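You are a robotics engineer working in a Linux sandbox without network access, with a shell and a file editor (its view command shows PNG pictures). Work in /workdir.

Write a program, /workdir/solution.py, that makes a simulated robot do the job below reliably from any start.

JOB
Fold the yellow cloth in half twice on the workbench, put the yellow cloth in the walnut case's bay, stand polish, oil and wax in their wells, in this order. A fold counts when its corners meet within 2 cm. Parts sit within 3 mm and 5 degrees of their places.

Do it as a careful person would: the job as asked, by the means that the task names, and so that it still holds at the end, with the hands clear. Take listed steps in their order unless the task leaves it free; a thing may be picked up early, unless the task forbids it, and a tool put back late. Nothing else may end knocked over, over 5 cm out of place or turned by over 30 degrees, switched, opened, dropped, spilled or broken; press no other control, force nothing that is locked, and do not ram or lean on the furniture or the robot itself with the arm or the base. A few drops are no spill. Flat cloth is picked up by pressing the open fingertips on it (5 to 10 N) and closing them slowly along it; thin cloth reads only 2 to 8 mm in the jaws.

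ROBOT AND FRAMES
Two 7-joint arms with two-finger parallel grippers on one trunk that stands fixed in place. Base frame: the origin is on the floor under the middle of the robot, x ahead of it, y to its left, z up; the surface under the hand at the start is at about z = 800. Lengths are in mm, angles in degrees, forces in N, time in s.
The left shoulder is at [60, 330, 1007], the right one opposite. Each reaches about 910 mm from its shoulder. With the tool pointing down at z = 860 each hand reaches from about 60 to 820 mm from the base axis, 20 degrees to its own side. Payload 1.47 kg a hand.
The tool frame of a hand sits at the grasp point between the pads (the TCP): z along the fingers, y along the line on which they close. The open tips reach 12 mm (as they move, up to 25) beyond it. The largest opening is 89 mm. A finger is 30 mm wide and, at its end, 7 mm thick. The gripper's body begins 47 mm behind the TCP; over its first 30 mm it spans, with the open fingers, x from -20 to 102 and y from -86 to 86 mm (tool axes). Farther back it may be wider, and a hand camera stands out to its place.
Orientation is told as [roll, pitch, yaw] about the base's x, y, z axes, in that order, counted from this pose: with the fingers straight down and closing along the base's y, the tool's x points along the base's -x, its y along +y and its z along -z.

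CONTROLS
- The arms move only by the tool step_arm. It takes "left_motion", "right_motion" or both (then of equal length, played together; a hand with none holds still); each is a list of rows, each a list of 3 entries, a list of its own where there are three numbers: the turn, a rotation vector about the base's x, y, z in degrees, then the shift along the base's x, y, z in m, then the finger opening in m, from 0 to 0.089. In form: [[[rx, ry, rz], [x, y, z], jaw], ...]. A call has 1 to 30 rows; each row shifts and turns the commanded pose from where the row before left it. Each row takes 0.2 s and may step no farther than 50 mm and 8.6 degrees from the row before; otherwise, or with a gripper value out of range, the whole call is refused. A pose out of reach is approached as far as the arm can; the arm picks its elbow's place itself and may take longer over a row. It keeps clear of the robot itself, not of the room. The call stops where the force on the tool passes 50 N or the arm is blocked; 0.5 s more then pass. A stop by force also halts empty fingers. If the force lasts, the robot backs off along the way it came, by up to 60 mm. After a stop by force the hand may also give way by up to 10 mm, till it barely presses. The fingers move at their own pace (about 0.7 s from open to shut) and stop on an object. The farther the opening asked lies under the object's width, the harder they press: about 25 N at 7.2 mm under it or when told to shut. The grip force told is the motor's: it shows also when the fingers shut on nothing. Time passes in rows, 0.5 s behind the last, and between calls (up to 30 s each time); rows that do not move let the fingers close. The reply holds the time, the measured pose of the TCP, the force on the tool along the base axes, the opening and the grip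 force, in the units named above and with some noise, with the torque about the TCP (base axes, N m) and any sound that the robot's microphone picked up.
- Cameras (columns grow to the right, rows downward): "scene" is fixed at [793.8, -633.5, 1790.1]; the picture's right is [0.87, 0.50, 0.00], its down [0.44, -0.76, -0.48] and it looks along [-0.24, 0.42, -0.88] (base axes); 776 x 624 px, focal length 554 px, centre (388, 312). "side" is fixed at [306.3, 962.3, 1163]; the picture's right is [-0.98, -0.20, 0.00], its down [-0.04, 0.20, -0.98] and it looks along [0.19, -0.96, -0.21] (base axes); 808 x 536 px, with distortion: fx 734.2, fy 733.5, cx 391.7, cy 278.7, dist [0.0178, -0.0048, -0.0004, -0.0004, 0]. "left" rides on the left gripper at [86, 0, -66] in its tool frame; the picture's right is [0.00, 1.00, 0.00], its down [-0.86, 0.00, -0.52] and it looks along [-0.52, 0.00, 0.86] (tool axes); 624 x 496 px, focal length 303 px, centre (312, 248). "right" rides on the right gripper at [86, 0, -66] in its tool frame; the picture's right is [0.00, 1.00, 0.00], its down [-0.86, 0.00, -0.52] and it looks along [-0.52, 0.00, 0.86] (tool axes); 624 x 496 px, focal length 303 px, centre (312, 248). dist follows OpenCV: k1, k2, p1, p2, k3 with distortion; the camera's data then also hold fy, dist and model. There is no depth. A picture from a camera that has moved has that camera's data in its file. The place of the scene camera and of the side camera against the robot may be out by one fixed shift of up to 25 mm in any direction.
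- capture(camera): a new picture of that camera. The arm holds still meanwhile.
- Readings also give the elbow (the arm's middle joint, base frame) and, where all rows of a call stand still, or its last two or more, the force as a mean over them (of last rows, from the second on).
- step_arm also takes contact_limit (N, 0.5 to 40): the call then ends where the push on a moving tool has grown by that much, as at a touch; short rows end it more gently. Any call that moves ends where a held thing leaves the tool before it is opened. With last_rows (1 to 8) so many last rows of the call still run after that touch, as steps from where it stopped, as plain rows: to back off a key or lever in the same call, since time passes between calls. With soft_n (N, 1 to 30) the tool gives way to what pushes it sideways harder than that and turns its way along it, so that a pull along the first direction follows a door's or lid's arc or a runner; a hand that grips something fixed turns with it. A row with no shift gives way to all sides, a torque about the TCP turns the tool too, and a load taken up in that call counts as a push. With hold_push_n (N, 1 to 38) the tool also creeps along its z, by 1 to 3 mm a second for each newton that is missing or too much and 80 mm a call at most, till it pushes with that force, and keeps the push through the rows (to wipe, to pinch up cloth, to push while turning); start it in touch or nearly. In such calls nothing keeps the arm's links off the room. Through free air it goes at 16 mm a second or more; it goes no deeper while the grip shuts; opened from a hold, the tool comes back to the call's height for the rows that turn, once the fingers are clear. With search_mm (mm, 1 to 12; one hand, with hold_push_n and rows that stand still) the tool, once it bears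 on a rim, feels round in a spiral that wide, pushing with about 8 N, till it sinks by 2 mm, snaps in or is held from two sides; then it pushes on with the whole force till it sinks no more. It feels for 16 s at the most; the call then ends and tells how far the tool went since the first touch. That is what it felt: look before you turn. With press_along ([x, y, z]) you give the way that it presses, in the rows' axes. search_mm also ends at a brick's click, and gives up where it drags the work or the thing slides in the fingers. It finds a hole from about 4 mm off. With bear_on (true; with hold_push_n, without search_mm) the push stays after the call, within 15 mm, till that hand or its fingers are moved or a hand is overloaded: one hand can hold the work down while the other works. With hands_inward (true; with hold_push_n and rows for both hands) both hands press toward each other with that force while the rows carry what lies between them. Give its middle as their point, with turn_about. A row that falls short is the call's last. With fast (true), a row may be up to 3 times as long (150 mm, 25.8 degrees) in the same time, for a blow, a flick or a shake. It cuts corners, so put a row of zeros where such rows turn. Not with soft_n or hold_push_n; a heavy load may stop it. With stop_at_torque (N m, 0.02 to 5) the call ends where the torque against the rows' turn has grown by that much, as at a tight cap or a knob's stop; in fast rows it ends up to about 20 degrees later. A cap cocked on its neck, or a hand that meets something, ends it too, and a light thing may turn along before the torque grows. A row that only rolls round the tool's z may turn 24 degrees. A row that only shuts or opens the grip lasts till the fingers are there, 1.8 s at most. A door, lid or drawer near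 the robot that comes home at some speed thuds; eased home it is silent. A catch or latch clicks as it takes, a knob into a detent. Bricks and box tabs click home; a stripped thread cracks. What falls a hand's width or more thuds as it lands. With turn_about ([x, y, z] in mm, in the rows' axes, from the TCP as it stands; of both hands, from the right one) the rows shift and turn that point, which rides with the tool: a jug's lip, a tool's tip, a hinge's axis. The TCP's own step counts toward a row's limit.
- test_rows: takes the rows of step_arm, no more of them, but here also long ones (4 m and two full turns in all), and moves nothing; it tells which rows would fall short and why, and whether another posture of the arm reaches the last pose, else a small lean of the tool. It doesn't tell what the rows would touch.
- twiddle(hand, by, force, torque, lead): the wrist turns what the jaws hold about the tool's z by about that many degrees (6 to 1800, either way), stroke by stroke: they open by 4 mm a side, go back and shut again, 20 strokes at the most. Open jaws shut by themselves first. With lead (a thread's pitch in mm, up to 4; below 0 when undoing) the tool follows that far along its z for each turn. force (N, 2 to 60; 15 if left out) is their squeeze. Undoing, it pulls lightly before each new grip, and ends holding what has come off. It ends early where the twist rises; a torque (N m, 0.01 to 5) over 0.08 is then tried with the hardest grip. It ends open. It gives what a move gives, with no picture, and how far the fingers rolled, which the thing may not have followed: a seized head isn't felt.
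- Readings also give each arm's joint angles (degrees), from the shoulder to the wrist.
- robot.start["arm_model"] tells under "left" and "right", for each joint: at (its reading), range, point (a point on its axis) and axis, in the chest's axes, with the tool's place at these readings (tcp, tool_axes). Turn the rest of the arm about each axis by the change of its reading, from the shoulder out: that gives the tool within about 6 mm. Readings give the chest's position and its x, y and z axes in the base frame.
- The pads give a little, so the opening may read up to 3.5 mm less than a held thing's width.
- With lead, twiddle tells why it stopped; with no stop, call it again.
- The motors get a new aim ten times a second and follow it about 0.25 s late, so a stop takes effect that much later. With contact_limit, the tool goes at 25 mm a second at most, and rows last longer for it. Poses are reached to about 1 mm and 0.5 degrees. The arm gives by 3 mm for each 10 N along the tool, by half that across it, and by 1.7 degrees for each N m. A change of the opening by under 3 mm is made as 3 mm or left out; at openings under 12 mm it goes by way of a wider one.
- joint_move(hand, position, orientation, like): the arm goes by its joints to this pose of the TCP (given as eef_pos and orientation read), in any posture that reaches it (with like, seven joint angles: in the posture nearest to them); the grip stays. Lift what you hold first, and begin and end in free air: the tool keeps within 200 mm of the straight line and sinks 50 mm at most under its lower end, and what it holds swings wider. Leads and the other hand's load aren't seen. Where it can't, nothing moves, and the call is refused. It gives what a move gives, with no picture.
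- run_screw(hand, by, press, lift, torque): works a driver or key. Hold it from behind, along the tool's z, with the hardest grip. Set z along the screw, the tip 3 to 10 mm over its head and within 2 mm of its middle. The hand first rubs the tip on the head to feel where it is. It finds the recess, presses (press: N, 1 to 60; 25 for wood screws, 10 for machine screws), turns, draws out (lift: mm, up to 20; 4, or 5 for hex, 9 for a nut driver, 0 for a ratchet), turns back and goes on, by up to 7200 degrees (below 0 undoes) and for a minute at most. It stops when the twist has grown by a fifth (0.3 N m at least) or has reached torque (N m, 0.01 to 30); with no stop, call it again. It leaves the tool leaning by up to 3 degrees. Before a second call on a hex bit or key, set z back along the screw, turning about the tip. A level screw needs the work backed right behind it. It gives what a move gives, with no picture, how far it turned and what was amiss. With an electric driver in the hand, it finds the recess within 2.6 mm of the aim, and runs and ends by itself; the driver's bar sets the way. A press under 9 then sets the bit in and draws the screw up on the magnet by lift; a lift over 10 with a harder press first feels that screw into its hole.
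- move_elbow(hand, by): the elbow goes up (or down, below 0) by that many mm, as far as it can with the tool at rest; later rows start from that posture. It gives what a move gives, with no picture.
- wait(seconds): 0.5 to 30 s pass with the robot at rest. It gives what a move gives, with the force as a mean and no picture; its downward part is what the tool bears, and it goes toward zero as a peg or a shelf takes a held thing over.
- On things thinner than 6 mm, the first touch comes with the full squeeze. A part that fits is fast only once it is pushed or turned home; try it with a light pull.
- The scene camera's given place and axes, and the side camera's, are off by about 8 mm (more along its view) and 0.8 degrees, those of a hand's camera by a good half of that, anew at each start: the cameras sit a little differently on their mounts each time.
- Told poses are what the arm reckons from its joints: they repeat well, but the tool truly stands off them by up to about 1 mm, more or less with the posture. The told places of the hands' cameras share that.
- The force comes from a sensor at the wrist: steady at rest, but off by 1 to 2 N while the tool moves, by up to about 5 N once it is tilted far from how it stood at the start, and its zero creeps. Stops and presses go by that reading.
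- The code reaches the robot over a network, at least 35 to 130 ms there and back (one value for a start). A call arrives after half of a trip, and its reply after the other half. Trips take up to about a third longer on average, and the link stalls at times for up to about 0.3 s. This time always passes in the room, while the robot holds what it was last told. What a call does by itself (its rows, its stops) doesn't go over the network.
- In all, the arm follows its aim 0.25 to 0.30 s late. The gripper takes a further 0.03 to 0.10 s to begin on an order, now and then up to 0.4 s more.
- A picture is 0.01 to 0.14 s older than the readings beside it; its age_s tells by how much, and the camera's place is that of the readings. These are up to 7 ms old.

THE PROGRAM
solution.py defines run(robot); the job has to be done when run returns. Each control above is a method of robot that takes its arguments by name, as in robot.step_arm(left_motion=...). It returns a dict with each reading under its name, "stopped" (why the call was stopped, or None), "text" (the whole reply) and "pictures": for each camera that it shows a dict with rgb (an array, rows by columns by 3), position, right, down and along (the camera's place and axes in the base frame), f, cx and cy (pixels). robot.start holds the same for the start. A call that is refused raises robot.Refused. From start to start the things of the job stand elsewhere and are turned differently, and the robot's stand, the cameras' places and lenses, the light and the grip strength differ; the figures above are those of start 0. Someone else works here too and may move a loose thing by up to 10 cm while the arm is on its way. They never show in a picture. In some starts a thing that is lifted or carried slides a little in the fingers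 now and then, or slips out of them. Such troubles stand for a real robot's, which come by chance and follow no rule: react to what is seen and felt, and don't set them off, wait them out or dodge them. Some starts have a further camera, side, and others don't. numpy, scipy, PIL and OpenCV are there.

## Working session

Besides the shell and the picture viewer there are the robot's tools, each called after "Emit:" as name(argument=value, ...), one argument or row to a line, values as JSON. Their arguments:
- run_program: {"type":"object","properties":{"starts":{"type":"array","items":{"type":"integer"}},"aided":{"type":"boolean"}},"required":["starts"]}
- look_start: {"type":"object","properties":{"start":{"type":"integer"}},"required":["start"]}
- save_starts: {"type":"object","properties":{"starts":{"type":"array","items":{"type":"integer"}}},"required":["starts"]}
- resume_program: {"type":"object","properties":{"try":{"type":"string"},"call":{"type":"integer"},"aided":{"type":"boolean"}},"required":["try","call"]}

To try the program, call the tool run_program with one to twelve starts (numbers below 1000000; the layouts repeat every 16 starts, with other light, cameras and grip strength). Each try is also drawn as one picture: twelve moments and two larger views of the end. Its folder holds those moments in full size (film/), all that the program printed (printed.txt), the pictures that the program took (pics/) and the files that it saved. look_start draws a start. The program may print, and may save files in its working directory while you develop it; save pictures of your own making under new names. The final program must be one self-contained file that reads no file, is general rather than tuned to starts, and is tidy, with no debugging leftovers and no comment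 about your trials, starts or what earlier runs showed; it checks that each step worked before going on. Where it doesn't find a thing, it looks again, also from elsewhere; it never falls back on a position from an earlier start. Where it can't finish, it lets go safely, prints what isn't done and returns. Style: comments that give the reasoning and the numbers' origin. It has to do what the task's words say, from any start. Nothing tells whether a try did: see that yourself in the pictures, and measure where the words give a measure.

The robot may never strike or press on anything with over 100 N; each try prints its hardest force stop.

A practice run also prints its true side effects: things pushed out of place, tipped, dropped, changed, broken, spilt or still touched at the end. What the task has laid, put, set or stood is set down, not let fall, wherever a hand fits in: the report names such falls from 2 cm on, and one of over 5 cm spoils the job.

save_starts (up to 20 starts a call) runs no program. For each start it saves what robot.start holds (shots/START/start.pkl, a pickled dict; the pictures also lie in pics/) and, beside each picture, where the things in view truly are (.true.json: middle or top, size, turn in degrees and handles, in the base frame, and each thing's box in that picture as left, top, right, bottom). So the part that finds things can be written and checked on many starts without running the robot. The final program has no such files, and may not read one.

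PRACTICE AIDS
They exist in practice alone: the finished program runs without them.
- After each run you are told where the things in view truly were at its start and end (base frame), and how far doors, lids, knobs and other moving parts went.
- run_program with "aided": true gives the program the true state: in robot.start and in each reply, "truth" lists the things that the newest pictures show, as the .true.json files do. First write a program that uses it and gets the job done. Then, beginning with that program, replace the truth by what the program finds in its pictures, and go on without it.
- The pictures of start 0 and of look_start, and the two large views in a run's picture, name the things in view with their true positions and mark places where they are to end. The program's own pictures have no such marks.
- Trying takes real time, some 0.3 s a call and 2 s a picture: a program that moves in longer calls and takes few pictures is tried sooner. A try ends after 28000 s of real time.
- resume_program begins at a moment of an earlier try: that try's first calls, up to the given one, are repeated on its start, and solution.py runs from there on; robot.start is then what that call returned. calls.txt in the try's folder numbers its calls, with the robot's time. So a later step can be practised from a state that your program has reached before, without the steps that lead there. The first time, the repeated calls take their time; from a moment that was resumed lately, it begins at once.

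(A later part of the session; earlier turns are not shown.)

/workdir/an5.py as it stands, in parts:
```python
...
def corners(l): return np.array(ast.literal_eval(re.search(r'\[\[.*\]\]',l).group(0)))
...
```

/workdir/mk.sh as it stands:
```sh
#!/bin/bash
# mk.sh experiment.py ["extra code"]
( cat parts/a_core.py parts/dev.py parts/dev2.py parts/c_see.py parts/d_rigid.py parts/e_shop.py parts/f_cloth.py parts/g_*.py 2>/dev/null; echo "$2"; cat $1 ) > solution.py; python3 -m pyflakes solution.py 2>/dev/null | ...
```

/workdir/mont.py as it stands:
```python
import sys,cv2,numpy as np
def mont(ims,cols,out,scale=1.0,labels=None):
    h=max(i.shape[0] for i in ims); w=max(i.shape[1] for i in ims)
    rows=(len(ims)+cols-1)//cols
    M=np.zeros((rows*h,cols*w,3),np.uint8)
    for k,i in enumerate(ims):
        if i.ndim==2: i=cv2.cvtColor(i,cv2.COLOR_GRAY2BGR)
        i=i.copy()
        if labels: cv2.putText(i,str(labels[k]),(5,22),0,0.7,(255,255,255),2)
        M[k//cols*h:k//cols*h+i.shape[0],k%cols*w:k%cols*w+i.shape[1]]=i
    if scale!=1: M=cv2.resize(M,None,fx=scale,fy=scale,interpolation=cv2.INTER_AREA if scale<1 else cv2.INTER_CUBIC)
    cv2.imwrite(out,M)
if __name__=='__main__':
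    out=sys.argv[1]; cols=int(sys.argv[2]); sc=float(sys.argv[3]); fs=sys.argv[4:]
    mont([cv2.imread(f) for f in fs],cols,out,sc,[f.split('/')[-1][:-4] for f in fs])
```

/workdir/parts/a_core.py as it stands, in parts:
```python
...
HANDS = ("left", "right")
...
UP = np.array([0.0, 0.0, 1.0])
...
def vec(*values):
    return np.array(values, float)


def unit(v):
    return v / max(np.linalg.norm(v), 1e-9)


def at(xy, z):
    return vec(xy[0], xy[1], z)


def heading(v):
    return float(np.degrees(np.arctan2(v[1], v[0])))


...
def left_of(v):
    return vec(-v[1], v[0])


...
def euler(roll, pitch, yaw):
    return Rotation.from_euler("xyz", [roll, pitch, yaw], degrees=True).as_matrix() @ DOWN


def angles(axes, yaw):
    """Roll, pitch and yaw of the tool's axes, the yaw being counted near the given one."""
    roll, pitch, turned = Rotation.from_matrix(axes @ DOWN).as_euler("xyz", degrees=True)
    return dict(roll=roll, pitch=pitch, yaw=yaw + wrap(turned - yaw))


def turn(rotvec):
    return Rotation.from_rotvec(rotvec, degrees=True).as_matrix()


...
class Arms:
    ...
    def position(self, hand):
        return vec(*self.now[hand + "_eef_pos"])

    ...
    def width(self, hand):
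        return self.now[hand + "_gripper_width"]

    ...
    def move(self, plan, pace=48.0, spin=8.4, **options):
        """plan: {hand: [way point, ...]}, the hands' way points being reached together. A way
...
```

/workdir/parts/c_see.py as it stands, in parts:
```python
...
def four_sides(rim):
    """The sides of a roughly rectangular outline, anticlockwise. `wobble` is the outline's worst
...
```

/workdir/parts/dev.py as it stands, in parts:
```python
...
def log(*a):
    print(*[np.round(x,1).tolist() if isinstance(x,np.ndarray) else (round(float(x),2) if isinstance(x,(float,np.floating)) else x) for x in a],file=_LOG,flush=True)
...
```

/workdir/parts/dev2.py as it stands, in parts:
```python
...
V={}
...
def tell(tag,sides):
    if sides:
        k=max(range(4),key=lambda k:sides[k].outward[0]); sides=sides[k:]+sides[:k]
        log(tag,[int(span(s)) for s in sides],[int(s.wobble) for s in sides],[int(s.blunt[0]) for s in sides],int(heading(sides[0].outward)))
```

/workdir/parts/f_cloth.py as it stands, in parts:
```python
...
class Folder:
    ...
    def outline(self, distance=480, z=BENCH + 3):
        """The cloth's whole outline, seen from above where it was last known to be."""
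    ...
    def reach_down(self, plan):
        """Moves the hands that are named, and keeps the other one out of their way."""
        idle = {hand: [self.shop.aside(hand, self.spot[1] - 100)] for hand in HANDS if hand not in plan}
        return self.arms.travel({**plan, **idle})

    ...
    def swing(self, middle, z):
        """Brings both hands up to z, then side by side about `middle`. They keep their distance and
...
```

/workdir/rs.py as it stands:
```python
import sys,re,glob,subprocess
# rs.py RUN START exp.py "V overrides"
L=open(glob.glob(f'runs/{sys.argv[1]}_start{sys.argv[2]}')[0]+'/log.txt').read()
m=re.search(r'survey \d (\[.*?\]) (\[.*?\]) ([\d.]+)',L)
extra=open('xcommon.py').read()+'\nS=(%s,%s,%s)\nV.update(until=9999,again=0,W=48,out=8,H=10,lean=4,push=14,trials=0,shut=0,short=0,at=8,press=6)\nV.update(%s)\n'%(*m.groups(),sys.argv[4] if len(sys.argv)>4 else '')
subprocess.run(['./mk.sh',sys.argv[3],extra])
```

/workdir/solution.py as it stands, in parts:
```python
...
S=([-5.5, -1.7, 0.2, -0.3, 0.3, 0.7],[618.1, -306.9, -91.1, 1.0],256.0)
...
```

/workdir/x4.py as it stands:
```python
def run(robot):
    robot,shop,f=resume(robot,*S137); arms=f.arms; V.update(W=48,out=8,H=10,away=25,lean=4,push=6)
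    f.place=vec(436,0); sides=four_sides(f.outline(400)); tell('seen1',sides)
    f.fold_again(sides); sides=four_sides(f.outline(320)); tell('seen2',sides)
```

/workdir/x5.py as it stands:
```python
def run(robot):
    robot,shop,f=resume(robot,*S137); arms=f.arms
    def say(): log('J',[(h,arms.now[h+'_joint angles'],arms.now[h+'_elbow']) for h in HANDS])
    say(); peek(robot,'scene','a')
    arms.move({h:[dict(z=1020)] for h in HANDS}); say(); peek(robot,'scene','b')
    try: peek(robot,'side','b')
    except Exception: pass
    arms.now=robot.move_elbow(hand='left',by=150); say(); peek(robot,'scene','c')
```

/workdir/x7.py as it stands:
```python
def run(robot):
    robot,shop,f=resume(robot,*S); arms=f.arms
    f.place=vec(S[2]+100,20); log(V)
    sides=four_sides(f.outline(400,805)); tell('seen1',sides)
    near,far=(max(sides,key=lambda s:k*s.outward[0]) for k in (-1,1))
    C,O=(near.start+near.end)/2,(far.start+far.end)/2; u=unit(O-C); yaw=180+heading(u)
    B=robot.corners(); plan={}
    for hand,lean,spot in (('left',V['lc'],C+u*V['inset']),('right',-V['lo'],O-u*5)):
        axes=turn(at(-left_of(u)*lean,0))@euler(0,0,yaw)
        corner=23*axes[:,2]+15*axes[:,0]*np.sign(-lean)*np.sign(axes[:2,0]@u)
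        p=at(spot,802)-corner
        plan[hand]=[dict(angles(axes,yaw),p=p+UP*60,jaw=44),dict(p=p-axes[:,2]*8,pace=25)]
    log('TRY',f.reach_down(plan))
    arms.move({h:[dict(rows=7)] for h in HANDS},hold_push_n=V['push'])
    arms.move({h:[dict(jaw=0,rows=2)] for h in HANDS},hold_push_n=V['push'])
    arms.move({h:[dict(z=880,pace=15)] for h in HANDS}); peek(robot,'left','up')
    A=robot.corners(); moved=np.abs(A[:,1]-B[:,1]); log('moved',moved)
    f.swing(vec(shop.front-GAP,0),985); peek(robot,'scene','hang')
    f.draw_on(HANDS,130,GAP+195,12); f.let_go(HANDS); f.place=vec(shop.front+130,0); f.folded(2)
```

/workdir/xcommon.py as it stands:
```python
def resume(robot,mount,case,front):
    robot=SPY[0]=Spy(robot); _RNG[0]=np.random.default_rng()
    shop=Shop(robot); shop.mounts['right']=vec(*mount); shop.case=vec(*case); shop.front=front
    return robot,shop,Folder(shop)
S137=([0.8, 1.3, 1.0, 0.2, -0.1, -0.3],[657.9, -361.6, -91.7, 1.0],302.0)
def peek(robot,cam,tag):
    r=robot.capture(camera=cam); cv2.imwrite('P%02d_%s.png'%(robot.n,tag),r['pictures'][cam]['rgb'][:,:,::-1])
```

```bash
cd /workdir && R=runs/041_start151; cut -c1-230 $R/log.txt | tail -n +5;  python3 mont.py v/a.png 3 0.7 $R/P07_up.png $R/P09_hang.png $R/L01.png; cut -c1-200 runs/039*/log.txt | sed -n 5,26p
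```

```text
seen1 [292, 146, 291, 144] [3, 0, 2, 0] [1, 1, 5, 6] -1
#3 t=187.3(5s) l[320.0, 2.6, 836.3] [0, 25, 178] F[-0.3, -0.5, 0.9] w45.2 g0| r[454.5, -1.1, 835.3] [0, -15, 178] F[-0.6, 0.2, -0.2] w43.9 g0| 
TRY True
#4 t=189.9(15s) l[329.1, -2.5, 827.2] [0, 25, 178] F[-1.1, -0.3, 20.0] w46.2 g5| r[451.4, 1.2, 818.5] [0, -14, 178] F[-0.8, -0.8, 15.1] w47.6 g6| 
#5 t=197.4(47s) l[328.8, -4.7, 830.0] [1, 26, 178] F[-1.9, -1.9, 26.6] w4.4 g28| r[453.9, 2.5, 828.0] [-1, -14, 178] F[-1.0, -2.8, 26.5] w4.1 g10| 
#6 t=199.0(13s) l[327.3, 2.7, 885.4] [0, 25, 178] F[0.1, -0.3, 0.6] w2.7 g28| r[447.5, -0.1, 877.7] [0, -15, 178] F[-0.8, 0.1, -0.5] w3.1 g7| 
#7 cap left [[317, -107, 801], [308, 95, 801], [300, 82, 801], [318, -105, 802]] 0.37 871.0
moved [39.0, 56.0, 64.0, 40.0]
#8 t=202.8(29s) l[225.3, 60.2, 983.7] [0, 25, 90] F[0.2, -1.5, 0.1] w2.7 g28| r[226.4, -61.1, 985.1] [0, -15, 90] F[-0.1, 0.0, -0.3] w3.1 g7| 
#9 cap scene [[222, 65, 822], [232, 63, 823], [226, 75, 839], [207, 66, 830]] 0.07 973.0
#10 t=207.4(37s) l[449.4, 59.6, 836.6] [0, 25, 90] F[0.2, -1.4, 1.5] w2.7 g28| r[451.4, -60.6, 837.3] [0, -15, 89] F[-0.6, 0.2, -0.1] w3.1 g7| 
#11 t=209.2(5s) l[449.6, 60.1, 911.2] [0, 25, 90] F[0.3, -1.3, 0.5] w35.7 g0| r[451.4, -61.7, 911.8] [0, -15, 89] F[-0.5, 0.2, -0.2] w36.4 g0| 
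#12 t=212.5(3s) l[328.4, 330.3, 1079.6] [0, 0, 90] F[0.1, -0.3, 0.0] w35.7 g0| r[322.6, -1.2, 1037.4] [0, 17, -180] F[-0.5, 0.1, -0.1] w88.7 g0| 
#13 cap right [[320, 65, 801], [319, 60, 801], [335, 70, 801], [322, 65, 802]] 0.26 817.0
  dist 10:5 20:15 21:18 30:2 31:5 32:13
seen2 [142, 145, 150, 148] [0, 1, 0, 0] [2, 3, 7, 2] 1
seen1 [292, 146, 291, 144] [3, 0, 2, 0] [1, 1, 5, 6] -1
#3 t=187.3(5s) l[319.6, 3.0, 836.8] [0, 25, 178] F[0.0, -0.5, 1.2] w45.2 g0| r[454.2, -0.8, 835.0] [0, -15, 178] F[-0.5, 0.2, -0.2] w43.9 g0| 
TRY 0 10 0 True
#4 t=189.4(9s) l[325.2, 0.9, 828.8] [0, 25, 178] F[-0.9, 1.0, 10.3] w43.9 g2| r[452.7, -0.5, 827.0] [0, -15, 178] F[-1.5, -1.2, 10.6] w44.9 g3| 
#5 t=195.8(38s) l[325.8, 0.9, 829.9] [0, 25, 178] F[-1.2, 1.4, 12.2] w2.4 g12| r[453.1, 0.4, 828.3] [0, -15, 178] F[-0.3, -1.6, 10.0] w3.7 g8| 
#6 t=198.1(16s) l[323.9, 2.7, 882.1] [0, 25, 178] F[0.0, -0.5, 0.8] w2.0 g11| r[450.9, -0.7, 878.7] [0, -15, 178] F[-0.6, 0.1, -0.2] w3.1 g6| 
#7 cap left [[326, -117, 801], [315, 112, 801], [304, 97, 801], [321, -104, 801]] 0.39 872.0
moved [29.0, 39.0, 49.0, 41.0]
#8 t=199.7(15s) l[326.7, 0.7, 833.0] [0, 25, 178] F[0.6, 0.0, 3.0] w2.0 g11| r[452.9, -0.1, 831.2] [0, -15, 178] F[-1.5, -0.5, 3.0] w3.1 g7| 
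#9 t=202.3(20s) l[326.9, 1.3, 829.4] [0, 25, 178] F[-0.1, -0.3, 1.5] w59.8 g0| r[451.8, -0.2, 824.6] [0, -15, 178] F[-0.5, -0.6, 3.3] w60.5 g1| 
#10 t=203.5(6s) l[327.9, 0.6, 903.0] [0, 25, 178] F[-0.2, -0.6, 0.6] w59.8 g0| r[450.5, -0.6, 901.3] [0, -15, 178] F[-0.4, -0.1, 0.0] w59.8 g0| 
#11 t=205.8(3s) l[329.5, 332.2, 1079.0] [0, 0, 178] F[0.4, -0.3, -0.4] w59.8 g0| r[329.6, 1.9, 1115.8] [0, 17, -180] F[-0.2, 0.2, -0.3] w88.4 g0| 
#12 cap right [[350, -145, 801], [276, 77, 801], [266, 53, 801], [354, -145, 801]] 0.42 829.0
  dist 21:26 30:4
seen1 [244, 146, 233, 142] [4, 6, 6, 1] [6, 0, 17, 1] 23
#13 t=209.3(6s) l[310.1, -34.3, 835.9] [0, 25, -161] F[-0.6, 0.0, 0.8] w43.2 g0| r[436.7, 8.1, 835.0] [0, -15, -161] F[-0.5, 0.3, 0.4] w43.5 g0| 
TRY 0 25 0 True
#14 t=211.4(13s) l[319.3, -38.5, 826.0] [1, 25, -161] F[-2.2, -2.3, 21.8] w46.2 g6| r[434.6, 8.8, 826.3] [0, -14, -161] F[-3.2, -3.7, 26.8] w45.9 g6| 
#15 t=218.0(60s) l[319.8, -40.9, 829.9] [1, 25, -161] F[1.8, -5.3, 25.0] w6.5 g13| r[436.6, 10.2, 827.8] [-1, -14, -161] F[-0.3, -1.0, 24.9] w5.1 g4| 
#16 t=220.5(23s) l[318.1, -31.6, 883.1] [0, 25, -161] F[-0.1, 0.0, 0.7] w6.1 g12| r[430.8, 5.8, 878.1] [0, -15, -161] F[-0.6, 0.3, -0.5] w4.8 g3| 
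#17 cap left [[334, -110, 801], [284, 39, 801], [276, 6, 801], [335, -105, 802]] 0.29 892.0
moved [35.0, 38.0, 47.0, 40.0]
```

View /workdir/v/a.png

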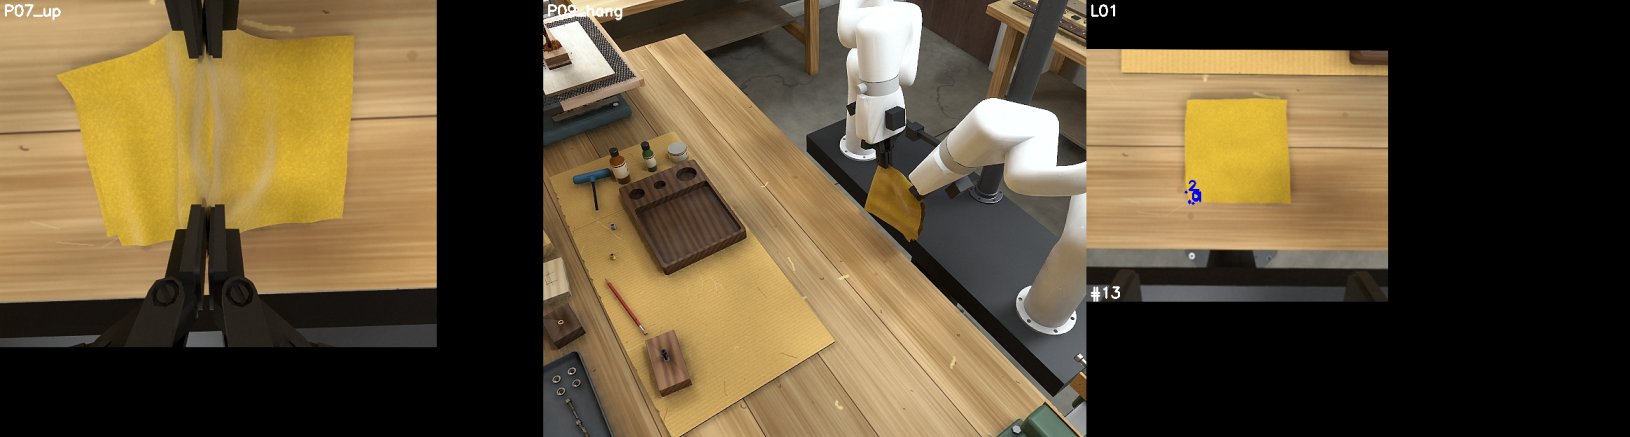

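```bash
cd /workdir && sed -i "s/jaw=44)/jaw=V['jw'])/; s/C+u\*V\['inset'\]/C+u*V['inset']+left_of(u)*V.get('side',0)/" x7.py && python3 rs.py 030 151 x7.py "lc=25,lo=15,inset=4,push=35,jw=44"
```

```text
(no output)
```

Emit:
resume_program(
  try="030_start151",
  call=75,
  aided=true,
)

```text
start 151: the program ran to its end; ended at 217 s after 15 calls; force stops 0; side effects: none; picture: runs/042_start151/film.png
truly, at the start (base frame, mm): yellow cloth middle [602.0, 224.0, 819.0], its own corners [[644.0, 247.0, 801.0], [580.0, 339.0, 801.0], [634.0, 304.0, 816.0], [589.0, 79.0, 804.0]], 26% lying open; workbench top [510.0, -80.0, 802.0], turned -90.0 degrees; walnut case's bay top [617.0, -268.0, 812.0], turned -91.0 degrees; walnut case middle [617.0, -308.0, 818.0], turned -91.0 degrees; guitar polish bottle middle [687.0, -504.0, 854.0], turned -87.0 degrees; fretboard oil bottle middle [612.0, -503.0, 846.0], turned -84.0 degrees; fret wax tin middle [537.0, -502.0, 822.0], turned -91.0 degrees; black neck bolt middle [794.0, 30.0, 840.0], turned -99.0 degrees; left bench drawer middle [472.0, 150.0, 678.0], slid to 0.0 (shut 0.0, open 340.0); mahogany trial block middle [794.0, 30.0, 818.0], turned -99.0 degrees; cardboard sheet middle [679.0, -229.0, 802.0], turned -90.0 degrees
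truly, at the end (base frame, mm): yellow cloth middle [454.0, -8.0, 817.0], its own corners [[402.0, 33.0, 801.0], [424.0, 1.0, 801.0], [459.0, 10.0, 801.0], [397.0, 28.0, 801.0]], 15% lying open; workbench top [510.0, -80.0, 802.0], turned -90.0 degrees; walnut case's bay top [617.0, -268.0, 812.0], turned -91.0 degrees; walnut case middle [617.0, -308.0, 818.0], turned -91.0 degrees; guitar polish bottle middle [687.0, -504.0, 854.0], turned -87.0 degrees; fretboard oil bottle middle [612.0, -503.0, 846.0], turned -84.0 degrees; fret wax tin middle [537.0, -502.0, 822.0], turned -91.0 degrees; vise jaw middle [258.0, 530.0, 858.0], slid to 80.0 (shut 0.0, open 90.0); vise handle middle [171.0, 530.0, 840.0], turned to 7200.0 degrees (shut 0.0, open 8100.0)
truly, parts that move: left bench drawer slides from 0 (shut) to 340 (open) mm: 0 at the start, 0 to 0 on the way, 0 at the end; vise jaw slides from 0 (shut) to 90 (open) mm: 80 at the start, 80 to 80 on the way, 80 at the end; vise handle turns from 0 (shut) to 8100 (open) degrees: 7200 at the start, 7200 to 7200 on the way, 7200 at the end
```

```bash
cd /workdir && python3 rs.py 030 151 x7.py "lc=25,lo=15,inset=4,push=25,jw=32"
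```

```text
(no output)
```

Emit:
resume_program(
  try="030_start151",
  call=75,
  aided=true,
)

```text
start 151: the program ran to its end; ended at 207 s after 13 calls; force stops 0; side effects: none; picture: runs/043_start151/film.png
truly, at the start (base frame, mm): yellow cloth middle [602.0, 224.0, 819.0], its own corners [[644.0, 247.0, 801.0], [580.0, 339.0, 801.0], [634.0, 304.0, 816.0], [589.0, 79.0, 804.0]], 26% lying open; workbench top [510.0, -80.0, 802.0], turned -90.0 degrees; walnut case's bay top [617.0, -268.0, 812.0], turned -91.0 degrees; walnut case middle [617.0, -308.0, 818.0], turned -91.0 degrees; guitar polish bottle middle [687.0, -504.0, 854.0], turned -87.0 degrees; fretboard oil bottle middle [612.0, -503.0, 846.0], turned -84.0 degrees; fret wax tin middle [537.0, -502.0, 822.0], turned -91.0 degrees; black neck bolt middle [794.0, 30.0, 840.0], turned -99.0 degrees; left bench drawer middle [472.0, 150.0, 678.0], slid to 0.0 (shut 0.0, open 340.0); mahogany trial block middle [794.0, 30.0, 818.0], turned -99.0 degrees; cardboard sheet middle [679.0, -229.0, 802.0], turned -90.0 degrees
truly, at the end (base frame, mm): yellow cloth middle [392.0, 2.0, 803.0], its own corners [[320.0, 69.0, 801.0], [319.0, 67.0, 801.0], [330.0, 70.0, 801.0], [321.0, 67.0, 803.0]], 25% lying open; workbench top [510.0, -80.0, 802.0], turned -90.0 degrees; walnut case's bay top [617.0, -268.0, 812.0], turned -91.0 degrees; walnut case middle [617.0, -308.0, 818.0], turned -91.0 degrees; guitar polish bottle middle [687.0, -504.0, 854.0], turned -87.0 degrees; fretboard oil bottle middle [612.0, -503.0, 846.0], turned -84.0 degrees; fret wax tin middle [537.0, -502.0, 822.0], turned -91.0 degrees; vise jaw middle [258.0, 530.0, 858.0], slid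 to 80.0 (shut 0.0, open 90.0); vise handle middle [171.0, 530.0, 840.0], turned to 7200.0 degrees (shut 0.0, open 8100.0)
truly, parts that move: left bench drawer slides from 0 (shut) to 340 (open) mm: 0 at the start, 0 to 0 on the way, 0 at the end; vise jaw slides from 0 (shut) to 90 (open) mm: 80 at the start, 80 to 80 on the way, 80 at the end; vise handle turns from 0 (shut) to 8100 (open) degrees: 7200 at the start, 7200 to 7200 on the way, 7200 at the end
```

```bash
cd /workdir && for R in runs/042_start151 runs/043_start151; do cut -c1-200 $R/log.txt | grep -E "^#(4|5|6|7|9|13) |moved|dist|seen2"; done;  python3 mont.py v/a.png 4 0.6 runs/04[23]_start151/{P07_up,L01}.png
```

```text
  dist 21:6 30:1
#4 t=189.4(11s) l[335.9, -2.8, 821.7] [0, 25, 178] F[1.8, -2.0, 16.6] w47.9 g5| r[451.3, 2.1, 815.9] [-1, -14, 178] F[-0.3, -1.0, 22.2] w51.7 g13| 
#5 t=195.7(35s) l[352.1, -6.1, 788.0] [0, 25, 178] F[-4.0, 1.5, 36.9] w86.4 g10| r[442.6, 7.2, 782.5] [0, -14, 178] F[-0.6, 5.5, 34.1] w91.5 g10| 
#6 t=198.4(18s) l[351.0, 1.8, 844.4] [0, 26, 178] F[-0.5, -0.6, 1.0] w0.0 g23| r[434.5, 0.4, 833.3] [0, -16, 178] F[0.0, 0.6, -0.5] w2.4 g28| stopped in row 6 (left hand): the held thing left the tool
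#7 cap left [[327, -131, 801], [322, 136, 801], [317, 123, 801], [333, -139, 801]] 0.46 820.0
moved [15.0, 15.0, 23.0, 6.0]
#9 t=207.2(26s) l[437.0, 43.8, 849.2] [0, 26, 89] F[0.1, 2.7, 1.2] w0.0 g23| r[436.5, -43.1, 849.5] [0, -16, 89] F[0.1, -4.1, -0.7] w2.4 g28| 
#13 t=213.7(1s) l[661.5, 43.7, 912.0] [0, 25, 89] F[0.1, 2.9, 0.5] w36.0 g0| r[661.5, -43.6, 912.2] [0, -16, 89] F[-0.3, -4.0, 0.0] w36.4 g0| 
  dist 10:38 20:61 21:36 30:7 31:38 32:64
seen2 [112, 151, 102, 80] [34, 14, 37, 21] [11, 9, 14, 9] -15
  dist 21:6 30:1
#4 t=189.2(7s) l[331.0, -1.5, 829.3] [0, 25, 178] F[-4.4, 2.9, 25.7] w33.7 g4| r[452.8, 0.3, 827.9] [0, -14, 178] F[-3.1, -4.4, 26.7] w33.3 g4| 
#5 t=191.7(10s) l[333.0, -3.6, 829.5] [1, 26, 178] F[-2.9, 0.1, 29.4] w2.7 g28| r[454.2, 1.6, 827.9] [-1, -14, 178] F[-1.8, -3.7, 26.1] w2.4 g28| 
#6 t=193.5(9s) l[330.1, 3.0, 886.7] [0, 25, 178] F[-0.2, -0.6, 0.9] w2.7 g28| r[447.8, -0.4, 878.7] [0, -15, 178] F[-0.3, 0.1, -0.3] w2.4 g28| 
#7 cap left [[312, -104, 801], [315, 108, 801], [314, 105, 801], [313, -104, 802]] 0.37 874.0
moved [42.0, 43.0, 41.0, 41.0]
#9 cap scene [[225, 66, 821], [234, 67, 820], [237, 66, 827], [220, 65, 827]] 0.05 974.0
#13 cap right [[320, 69, 801], [319, 67, 801], [330, 70, 801], [321, 67, 803]] 0.25 816.0
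  dist 10:2 20:10 21:11 30:3 31:2 32:9
seen2 [142, 145, 147, 147] [0, 1, 0, 0] [1, 1, 5, 2] 0
```

View /workdir/v/a.png

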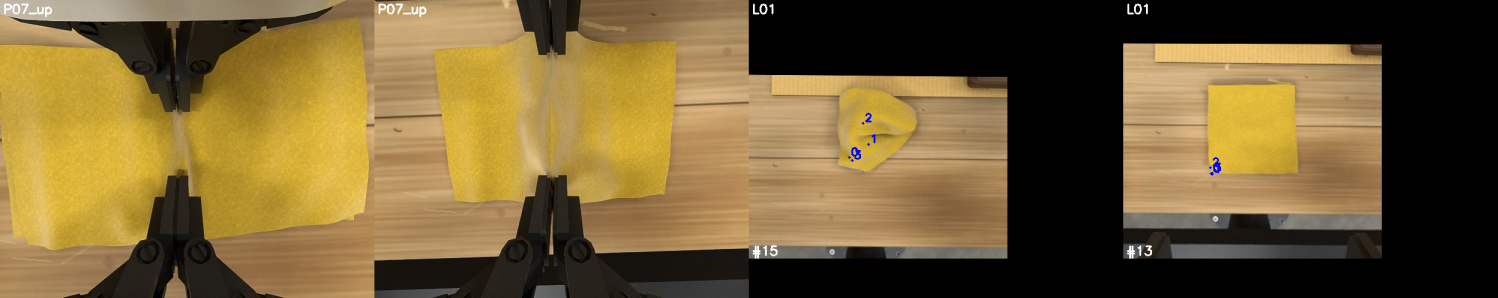

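```bash
cd /workdir && python3 rs.py 030 151 x7.py "lc=25,lo=15,inset=4,push=16,jw=32"
```

```text
(no output)
```

Emit:
resume_program(
  try="030_start151",
  call=75,
  aided=true,
)

```text
start 151: the program ran to its end; ended at 208 s after 13 calls; force stops 0; side effects: none; picture: runs/044_start151/film.png
truly, at the start (base frame, mm): yellow cloth middle [602.0, 224.0, 819.0], its own corners [[644.0, 247.0, 801.0], [580.0, 339.0, 801.0], [634.0, 304.0, 816.0], [589.0, 79.0, 804.0]], 26% lying open; workbench top [510.0, -80.0, 802.0], turned -90.0 degrees; walnut case's bay top [617.0, -268.0, 812.0], turned -91.0 degrees; walnut case middle [617.0, -308.0, 818.0], turned -91.0 degrees; guitar polish bottle middle [687.0, -504.0, 854.0], turned -87.0 degrees; fretboard oil bottle middle [612.0, -503.0, 846.0], turned -84.0 degrees; fret wax tin middle [537.0, -502.0, 822.0], turned -91.0 degrees; black neck bolt middle [794.0, 30.0, 840.0], turned -99.0 degrees; left bench drawer middle [472.0, 150.0, 678.0], slid to 0.0 (shut 0.0, open 340.0); mahogany trial block middle [794.0, 30.0, 818.0], turned -99.0 degrees; cardboard sheet middle [679.0, -229.0, 802.0], turned -90.0 degrees
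truly, at the end (base frame, mm): yellow cloth middle [392.0, 2.0, 803.0], its own corners [[320.0, 68.0, 802.0], [319.0, 68.0, 801.0], [330.0, 71.0, 801.0], [320.0, 67.0, 803.0]], 25% lying open; workbench top [510.0, -80.0, 802.0], turned -90.0 degrees; walnut case's bay top [617.0, -268.0, 812.0], turned -91.0 degrees; walnut case middle [617.0, -308.0, 818.0], turned -91.0 degrees; guitar polish bottle middle [687.0, -504.0, 854.0], turned -87.0 degrees; fretboard oil bottle middle [612.0, -503.0, 846.0], turned -84.0 degrees; fret wax tin middle [537.0, -502.0, 822.0], turned -91.0 degrees; vise jaw middle [258.0, 530.0, 858.0], slid to 80.0 (shut 0.0, open 90.0); vise handle middle [171.0, 530.0, 840.0], turned to 7200.0 degrees (shut 0.0, open 8100.0)
truly, parts that move: left bench drawer slides from 0 (shut) to 340 (open) mm: 0 at the start, 0 to 0 on the way, 0 at the end; vise jaw slides from 0 (shut) to 90 (open) mm: 80 at the start, 80 to 80 on the way, 80 at the end; vise handle turns from 0 (shut) to 8100 (open) degrees: 7200 at the start, 7200 to 7200 on the way, 7200 at the end
```

```bash
cd /workdir && python3 rs.py 030 151 x7.py "lc=25,lo=15,inset=10,push=22,jw=30,side=5"
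```

```text
(no output)
```

Emit:
resume_program(
  try="030_start151",
  call=75,
  aided=true,
)

```text
start 151: the program ran to its end; ended at 212 s after 13 calls; force stops 0; side effects: none; picture: runs/045_start151/film.png
truly, at the start (base frame, mm): yellow cloth middle [602.0, 224.0, 819.0], its own corners [[644.0, 247.0, 801.0], [580.0, 339.0, 801.0], [634.0, 304.0, 816.0], [589.0, 79.0, 804.0]], 26% lying open; workbench top [510.0, -80.0, 802.0], turned -90.0 degrees; walnut case's bay top [617.0, -268.0, 812.0], turned -91.0 degrees; walnut case middle [617.0, -308.0, 818.0], turned -91.0 degrees; guitar polish bottle middle [687.0, -504.0, 854.0], turned -87.0 degrees; fretboard oil bottle middle [612.0, -503.0, 846.0], turned -84.0 degrees; fret wax tin middle [537.0, -502.0, 822.0], turned -91.0 degrees; black neck bolt middle [794.0, 30.0, 840.0], turned -99.0 degrees; left bench drawer middle [472.0, 150.0, 678.0], slid to 0.0 (shut 0.0, open 340.0); mahogany trial block middle [794.0, 30.0, 818.0], turned -99.0 degrees; cardboard sheet middle [679.0, -229.0, 802.0], turned -90.0 degrees
truly, at the end (base frame, mm): yellow cloth middle [385.0, -11.0, 808.0], its own corners [[278.0, 0.0, 801.0], [280.0, -25.0, 801.0], [353.0, 90.0, 801.0], [310.0, 51.0, 801.0]], 30% lying open; workbench top [510.0, -80.0, 802.0], turned -90.0 degrees; walnut case's bay top [617.0, -268.0, 812.0], turned -91.0 degrees; walnut case middle [617.0, -308.0, 818.0], turned -91.0 degrees; guitar polish bottle middle [687.0, -504.0, 854.0], turned -87.0 degrees; fretboard oil bottle middle [612.0, -503.0, 846.0], turned -84.0 degrees; fret wax tin middle [537.0, -502.0, 822.0], turned -91.0 degrees; vise jaw middle [258.0, 530.0, 858.0], slid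 to 80.0 (shut 0.0, open 90.0); vise handle middle [171.0, 530.0, 840.0], turned to 7200.0 degrees (shut 0.0, open 8100.0)
truly, parts that move: left bench drawer slides from 0 (shut) to 340 (open) mm: 0 at the start, 0 to 0 on the way, 0 at the end; vise jaw slides from 0 (shut) to 90 (open) mm: 80 at the start, 80 to 80 on the way, 80 at the end; vise handle turns from 0 (shut) to 8100 (open) degrees: 7200 at the start, 7200 to 7200 on the way, 7200 at the end
```

```bash
cd /workdir && for R in runs/044_start151 runs/045_start151; do cut -c1-200 $R/log.txt | grep -E "^#(4|5|6|7|9|13) |moved|dist|seen2"; done
```

```text
  dist 21:6 30:1
#4 t=189.2(8s) l[328.9, 0.1, 830.0] [0, 25, 178] F[-2.6, 2.1, 17.0] w30.9 g2| r[452.9, -0.3, 828.1] [0, -14, 178] F[-3.3, -2.9, 17.2] w32.3 g2| 
#5 t=191.3(12s) l[331.0, -0.9, 829.9] [0, 25, 178] F[-2.6, 2.5, 20.3] w2.7 g28| r[453.8, 0.3, 828.2] [0, -14, 178] F[-1.3, -2.8, 18.0] w2.7 g28| 
#6 t=193.7(11s) l[329.0, 2.7, 883.4] [0, 25, 178] F[-0.1, -0.4, 0.6] w2.7 g28| r[449.1, -1.4, 878.7] [0, -15, 178] F[-0.4, 0.2, -0.4] w2.7 g28| 
#7 cap left [[315, -106, 801], [318, 111, 801], [317, 106, 803], [316, -105, 802]] 0.38 870.0
moved [40.0, 40.0, 40.0, 40.0]
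#9 cap scene [[221, 66, 822], [232, 68, 820], [233, 66, 827], [215, 67, 828]] 0.05 973.0
#13 cap right [[320, 68, 802], [319, 68, 801], [330, 71, 801], [320, 67, 803]] 0.25 814.0
  dist 10:1 20:10 21:11 30:1 31:2 32:10
seen2 [143, 145, 148, 147] [0, 1, 0, 0] [1, 1, 5, 2] 0
  dist 21:6 30:1
#4 t=189.9(10s) l[337.3, 3.7, 829.7] [0, 25, 178] F[-3.3, 1.3, 19.4] w31.3 g2| r[453.7, -0.1, 828.1] [0, -14, 178] F[-3.6, -4.5, 24.1] w31.3 g4| 
#5 t=196.1(37s) l[339.5, 2.3, 829.6] [0, 25, 178] F[-1.0, 0.8, 23.0] w5.4 g4| r[454.2, 2.1, 828.3] [-1, -14, 178] F[-0.6, -1.4, 23.1] w5.4 g3| 
#6 t=197.8(15s) l[337.3, 7.4, 885.2] [0, 25, 178] F[0.1, -0.6, 0.8] w1.7 g28| r[448.6, -1.0, 879.3] [0, -15, 178] F[-0.7, 0.3, -0.5] w2.7 g28| 
#7 cap left [[331, -124, 801], [325, 120, 801], [320, 114, 801], [329, -119, 801]] 0.41 868.0
moved [22.0, 31.0, 32.0, 26.0]
#9 cap scene [[200, 9, 788], [207, -7, 788], [232, 84, 848], [213, 57, 822]] 0.1 971.0
#13 cap right [[278, 0, 801], [280, -25, 801], [353, 90, 801], [310, 51, 801]] 0.3 837.0
  dist 10:25 30:60 31:81 32:58
seen2 [180, 149, 155, 186] [7, 21, 27, 39] [6, 27, 0, 47] 2
```

```bash
cd /workdir && cat x6.py; for r in 035 036 037 038; do head -1 runs/${r}_start151/log.txt | cut -c100-300; grep -E "TRY|moved" runs/${r}_start151/log.txt | cut -c1-100; done; grep -l "" x4.py x5.py | xargs wc -l
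```

```text
def run(robot):
    robot,shop,f=resume(robot,*S); arms=f.arms
    f.place=vec(S[2]+100,20); log(V)
    f.fold_again(); f.folded(2)
5] [0, 17, -180] F[-0.2, 0.1, -0.2] w88.4 g0| 
 5, 'short': 0, 'at': 8, 'press': 6}
 0, 'short': 0, 'at': 8, 'press': 6}
 0, 'short': 0, 'at': 8, 'press': 6}
  4 x4.py
  8 x5.py
 12 total
```

```bash
cd /workdir && python3 - <<'E'
s=open('x7.py').read()
s=s.replace("    f.swing(","    if V.get('only'):\n        arms.move({h:[dict(z=990,pace=40)] for h in HANDS}); peek(robot,'scene','hang'); return\n    f.swing(")
open('x7.py','w').write(s)
E
cat > q.sh <<'E'
for n in "$@"; do R=$(ls -d runs/${n}_*); head -1 $R/log.txt | sed 's/.*press.: 6,//'; cut -c1-170 $R/log.txt | grep -E "^#(4|5|6|9|13) |moved|TRY False|seen2"; done; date
E
chmod +x q.sh; python3 rs.py 030 151 x7.py "lc=8,lo=24,inset=-5,push=20,jw=34,only=1"
```

```text
(no output)
```

Emit:
resume_program(
  try="030_start151",
  call=75,
  aided=true,
)

```text
start 151: the program ran to its end; ended at 199 s after 9 calls; force stops 0; side effects: ck cloth is still touched; picture: runs/046_start151/film.png
truly, at the start (base frame, mm): yellow cloth middle [602.0, 224.0, 819.0], its own corners [[644.0, 247.0, 801.0], [580.0, 339.0, 801.0], [634.0, 304.0, 816.0], [589.0, 79.0, 804.0]], 26% lying open; workbench top [510.0, -80.0, 802.0], turned -90.0 degrees; walnut case's bay top [617.0, -268.0, 812.0], turned -91.0 degrees; walnut case middle [617.0, -308.0, 818.0], turned -91.0 degrees; guitar polish bottle middle [687.0, -504.0, 854.0], turned -87.0 degrees; fretboard oil bottle middle [612.0, -503.0, 846.0], turned -84.0 degrees; fret wax tin middle [537.0, -502.0, 822.0], turned -91.0 degrees; black neck bolt middle [794.0, 30.0, 840.0], turned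 -99.0 degrees; left bench drawer middle [472.0, 150.0, 678.0], slid to 0.0 (shut 0.0, open 340.0); mahogany trial block middle [794.0, 30.0, 818.0], turned -99.0 degrees; cardboard sheet middle [679.0, -229.0, 802.0], turned -90.0 degrees
truly, at the end (base frame, mm): yellow cloth middle [394.0, 1.0, 893.0], its own corners [[356.0, -11.0, 801.0], [364.0, 33.0, 801.0], [315.0, 15.0, 838.0], [317.0, -18.0, 840.0]], 10% lying open; workbench top [510.0, -80.0, 802.0], turned -90.0 degrees; walnut case's bay top [617.0, -268.0, 812.0], turned -91.0 degrees; walnut case middle [617.0, -308.0, 818.0], turned -91.0 degrees; guitar polish bottle middle [687.0, -504.0, 854.0], turned -87.0 degrees; fretboard oil bottle middle [612.0, -503.0, 846.0], turned -84.0 degrees; fret wax tin middle [537.0, -502.0, 822.0], turned -91.0 degrees; cardboard sheet middle [679.0, -229.0, 802.0], turned -90.0 degrees; black neck bolt middle [794.0, 30.0, 840.0], turned -99.0 degrees; mahogany trial block middle [794.0, 30.0, 818.0], turned -99.0 degrees; pencil middle [817.0, -141.0, 808.0], turned -83.0 degrees
truly, parts that move: left bench drawer slides from 0 (shut) to 340 (open) mm: 0 at the start, 0 to 0 on the way, 0 at the end; vise jaw slides from 0 (shut) to 90 (open) mm: 80 at the start, 80 to 80 on the way, 80 at the end; vise handle turns from 0 (shut) to 8100 (open) degrees: 7200 at the start, 7200 to 7200 on the way, 7200 at the end
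```

```bash
cd /workdir && python3 rs.py 030 151 x7.py "lc=8,lo=24,inset=-13,push=20,jw=34,only=1,side=3"
```

```text
(no output)
```

Emit:
resume_program(
  try="030_start151",
  call=75,
  aided=true,
)

```text
start 151: the program ran to its end; ended at 199 s after 9 calls; force stops 0; side effects: ck cloth is still touched; picture: runs/047_start151/film.png
truly, at the start (base frame, mm): yellow cloth middle [602.0, 224.0, 819.0], its own corners [[644.0, 247.0, 801.0], [580.0, 339.0, 801.0], [634.0, 304.0, 816.0], [589.0, 79.0, 804.0]], 26% lying open; workbench top [510.0, -80.0, 802.0], turned -90.0 degrees; walnut case's bay top [617.0, -268.0, 812.0], turned -91.0 degrees; walnut case middle [617.0, -308.0, 818.0], turned -91.0 degrees; guitar polish bottle middle [687.0, -504.0, 854.0], turned -87.0 degrees; fretboard oil bottle middle [612.0, -503.0, 846.0], turned -84.0 degrees; fret wax tin middle [537.0, -502.0, 822.0], turned -91.0 degrees; black neck bolt middle [794.0, 30.0, 840.0], turned -99.0 degrees; left bench drawer middle [472.0, 150.0, 678.0], slid to 0.0 (shut 0.0, open 340.0); mahogany trial block middle [794.0, 30.0, 818.0], turned -99.0 degrees; cardboard sheet middle [679.0, -229.0, 802.0], turned -90.0 degrees
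truly, at the end (base frame, mm): yellow cloth middle [382.0, 3.0, 900.0], its own corners [[316.0, 11.0, 832.0], [316.0, 15.0, 829.0], [308.0, 18.0, 841.0], [312.0, -2.0, 837.0]], 7% lying open; workbench top [510.0, -80.0, 802.0], turned -90.0 degrees; walnut case's bay top [617.0, -268.0, 812.0], turned -91.0 degrees; walnut case middle [617.0, -308.0, 818.0], turned -91.0 degrees; guitar polish bottle middle [687.0, -504.0, 854.0], turned -87.0 degrees; fretboard oil bottle middle [612.0, -503.0, 846.0], turned -84.0 degrees; fret wax tin middle [537.0, -502.0, 822.0], turned -91.0 degrees; cardboard sheet middle [679.0, -229.0, 802.0], turned -90.0 degrees; black neck bolt middle [794.0, 30.0, 840.0], turned -99.0 degrees; mahogany trial block middle [794.0, 30.0, 818.0], turned -99.0 degrees; pencil middle [817.0, -141.0, 808.0], turned -83.0 degrees
truly, parts that move: left bench drawer slides from 0 (shut) to 340 (open) mm: 0 at the start, 0 to 0 on the way, 0 at the end; vise jaw slides from 0 (shut) to 90 (open) mm: 80 at the start, 80 to 80 on the way, 80 at the end; vise handle turns from 0 (shut) to 8100 (open) degrees: 7200 at the start, 7200 to 7200 on the way, 7200 at the end
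```

```bash
cd /workdir && ./q.sh 046 047
```

```text
 'lc': 8, 'lo': 24, 'inset': -5, 'jw': 34, 'only': 1}
#4 t=189.0(9s) l[327.8, 0.2, 826.9] [0, 8, 178] F[-1.8, 3.2, 20.1] w34.3 g3| r[455.6, -0.7, 828.7] [0, -23, 178] F[0.9, -2.6, 21.6] w35.4 g4| 
#5 t=195.3(37s) l[329.4, -1.3, 827.2] [0, 8, 178] F[0.1, 0.6, 20.3] w2.0 g21| r[454.5, 0.4, 829.0] [0, -23, 178] F[-1.2, -2.2, 22.3] w2.7 g10| 
#6 t=197.7(15s) l[326.2, 3.5, 882.3] [0, 8, 178] F[0.0, -0.2, 0.0] w2.0 g20| r[449.4, -0.9, 878.1] [0, -24, 178] F[-0.4, 0.2, -0.4] w2.7 g10| 
moved [30.0, 30.0, 38.0, 37.0]
#9 cap scene [[355, -11, 801], [362, 32, 801], [316, 14, 838], [318, -12, 839]] 0.09 982.0
 'lc': 8, 'lo': 24, 'inset': -13, 'jw': 34, 'only': 1, 'side': 3}
#4 t=189.0(9s) l[318.9, 4.2, 826.1] [0, 8, 178] F[-5.0, 3.5, 18.5] w34.7 g3| r[456.2, -0.3, 828.6] [0, -23, 178] F[1.4, -2.3, 21.0] w35.4 g4| 
#5 t=195.3(51s) l[320.9, 4.3, 826.4] [0, 8, 178] F[-1.6, 2.9, 18.6] w3.7 g11| r[454.4, 2.2, 829.0] [-1, -23, 179] F[-0.9, 0.5, 22.8] w3.1 g13| 
#6 t=196.9(16s) l[318.7, 5.8, 883.6] [0, 8, 178] F[0.1, -0.2, 0.1] w3.7 g10| r[449.3, -1.1, 878.0] [0, -24, 178] F[-0.4, 0.2, -0.7] w2.7 g13| 
moved [46.0, 38.0, 37.0, 46.0]
#9 cap scene [[316, 11, 832], [316, 15, 829], [308, 18, 841], [313, -2, 837]] 0.07 981.0
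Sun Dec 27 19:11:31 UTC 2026
```

```bash
cd /workdir && cat > x8.py <<'E'
def ridge_try(robot,f,lc,inset,push,jw,side,undo=True):
    arms=f.arms
    sides=four_sides(f.outline(400,805)); tell('seen1',sides)
    near,far=(max(sides,key=lambda s:k*s.outward[0]) for k in (-1,1))
    C,O=(near.start+near.end)/2,(far.start+far.end)/2; u=unit(O-C); yaw=180+heading(u)
    B=robot.corners(); plan={}
    for hand,lean,spot in (('left',lc,C+u*inset+left_of(u)*side),('right',-max(15,32-lc),O-u*5)):
        axes=turn(at(-left_of(u)*lean,0))@euler(0,0,yaw)
        corner=25*axes[:,2]+15*axes[:,0]*np.sign(-lean)*np.sign(axes[:2,0]@u)
        p=at(spot,800)-corner
        plan[hand]=[dict(angles(axes,yaw),p=p+UP*60,jaw=jw),dict(p=p-axes[:,2]*8,pace=25)]
    f.reach_down(plan)
    arms.move({h:[dict(rows=7)] for h in HANDS},hold_push_n=push)
    p0=arms.position('left'); ax=arms.axes('left'); cor=p0+25*ax[:,2]-15*ax[:,0]*np.sign(ax[:2,0]@u)
    arms.move({h:[dict(jaw=0,rows=2)] for h in HANDS},hold_push_n=push)
    w=[(arms.width(h),int(arms.now[h+'_grasp_force'])) for h in HANDS]
    peek(robot,'left','shut'); A=robot.corners(); moved=(A-B)[:,:2]@left_of(u)
    log('RES',(lc,inset,push,jw,side),'corner in/side/z',vec((cor[:2]-C)@u,(cor[:2]-C)@left_of(u),cor[2]),'w',w,'moved',moved,'before',((B[:,:2]-C)@np.array([u,left_of(u)]).T).round(0).astype(int).tolist())
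    if undo:
        arms.move({h:[dict(jaw=jw+4,rows=4)] for h in HANDS},hold_push_n=push)
        arms.move({h:[dict(z=890,pace=30)] for h in HANDS})
def run(robot):
    robot,shop,f=resume(robot,*S)
    f.place=vec(S[2]+100,20); log(V)
    for t in V['list']: ridge_try(robot,f,*t)
    f.outline(400,805)
E
python3 rs.py 030 151 x8.py "list=[(8,-5,20,34,0),(25,0,16,32,0),(12,-12,12,34,0),(0.1,-5,3,34,0),(25,-4,16,32,0)]"
```

```text
(no output)
```

Emit:
resume_program(
  try="030_start151",
  call=75,
  aided=true,
)

```text
start 151: the program ran to its end; ended at 313 s after 42 calls; force stops 0; side effects: none; picture: runs/048_start151/film.png
truly, at the start (base frame, mm): yellow cloth middle [602.0, 224.0, 819.0], its own corners [[644.0, 247.0, 801.0], [580.0, 339.0, 801.0], [634.0, 304.0, 816.0], [589.0, 79.0, 804.0]], 26% lying open; workbench top [510.0, -80.0, 802.0], turned -90.0 degrees; walnut case's bay top [617.0, -268.0, 812.0], turned -91.0 degrees; walnut case middle [617.0, -308.0, 818.0], turned -91.0 degrees; guitar polish bottle middle [687.0, -504.0, 854.0], turned -87.0 degrees; fretboard oil bottle middle [612.0, -503.0, 846.0], turned -84.0 degrees; fret wax tin middle [537.0, -502.0, 822.0], turned -91.0 degrees; black neck bolt middle [794.0, 30.0, 840.0], turned -99.0 degrees; left bench drawer middle [472.0, 150.0, 678.0], slid to 0.0 (shut 0.0, open 340.0); mahogany trial block middle [794.0, 30.0, 818.0], turned -99.0 degrees; cardboard sheet middle [679.0, -229.0, 802.0], turned -90.0 degrees
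truly, at the end (base frame, mm): yellow cloth middle [397.0, -2.0, 803.0], its own corners [[350.0, -144.0, 801.0], [335.0, 131.0, 801.0], [336.0, 127.0, 802.0], [346.0, -134.0, 801.0]], 44% lying open; workbench top [510.0, -80.0, 802.0], turned -90.0 degrees; walnut case's bay top [617.0, -268.0, 812.0], turned -91.0 degrees; walnut case middle [617.0, -308.0, 818.0], turned -91.0 degrees; guitar polish bottle middle [687.0, -504.0, 854.0], turned -87.0 degrees; fretboard oil bottle middle [612.0, -503.0, 846.0], turned -84.0 degrees; fret wax tin middle [537.0, -502.0, 822.0], turned -91.0 degrees; vise jaw middle [258.0, 530.0, 858.0], slid to 80.0 (shut 0.0, open 90.0); vise handle middle [171.0, 530.0, 840.0], turned to 7200.0 degrees (shut 0.0, open 8100.0)
truly, parts that move: left bench drawer slides from 0 (shut) to 340 (open) mm: 0 at the start, 0 to 0 on the way, 0 at the end; vise jaw slides from 0 (shut) to 90 (open) mm: 80 at the start, 80 to 80 on the way, 80 at the end; vise handle turns from 0 (shut) to 8100 (open) degrees: 7200 at the start, 7200 to 7200 on the way, 7200 at the end
```

```bash
cd /workdir && R=runs/048_start151; grep -E "RES|seen1|cap right" $R/log.txt | cut -c1-220; python3 mont.py v/a.png 5 0.55 $R/P*shut.png $R/L0[1-5].png
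```

```text
#2 cap right [[319, -146, 801], [325, 151, 801], [322, 146, 803], [320, -145, 802]] 0.51 810.0
seen1 [292, 146, 291, 144] [3, 0, 2, 0] [1, 1, 5, 6] -1
RES (8, -5, 20, 34, 0) corner in/side/z [-2.1, -3.0, 800.0] w [(2.0, 19), (2.7, 9)] moved [13.1, -20.2, -21.1, 14.2] before [[5, -150], [1, 147], [-2, 142], [6, -149]]
#10 cap right [[314, -128, 801], [320, 138, 801], [318, 132, 802], [316, -126, 802]] 0.47 820.0
seen1 [268, 143, 259, 144] [34, 0, 3, 0] [2, 0, 3, 2] 0
RES (25, 0, 16, 32, 0) corner in/side/z [2.0, -0.9, 800.0] w [(7.1, 25), (2.7, 28)] moved [9.5, -11.9, -10.9, 9.5] before [[1, -134], [-2, 132], [-4, 126], [3, -132]]
#18 cap right [[325, -129, 801], [323, 132, 801], [322, 127, 802], [327, -128, 802]] 0.44 829.0
seen1 [247, 143, 257, 140] [31, 0, 31, 0] [1, 1, 7, 6] 0
RES (12, -12, 12, 34, 0) corner in/side/z [-11.9, -1.3, 799.1] w [(9.9, 26), (3.1, 27)] moved [6.1, -10.0, -11.0, 6.1] before [[6, -132], [1, 129], [0, 124], [7, -131]]
#26 cap right [[330, -130, 801], [322, 127, 801], [322, 121, 802], [332, -129, 802]] 0.43 830.0
seen1 [245, 142, 252, 145] [8, 1, 7, 1] [1, 2, 5, 9] 1
RES (0.1, -5, 3, 34, 0) corner in/side/z [-5.0, 0.4, 801.3] w [(10.9, 27), (2.7, 27)] moved [-5.4, -6.1, -6.1, 2.7] before [[4, -130], [2, 127], [2, 121], [6, -129]]
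#34 cap right [[346, -146, 801], [326, 134, 801], [325, 129, 803], [342, -137, 801]] 0.46 830.0
seen1 [244, 143, 279, 145] [11, 1, 10, 8] [0, 1, 12, 16] 3
RES (25, -4, 16, 32, 0) corner in/side/z [-0.6, -2.2, 800.9] w [(6.8, 4), (3.1, 28)] moved [6.5, -11.0, -11.2, 7.5] before [[11, -142], [10, 138], [9, 133], [8, -133]]
#42 cap right [[350, -144, 801], [335, 131, 801], [336, 127, 802], [346, -134, 801]] 0.44 831.0
```

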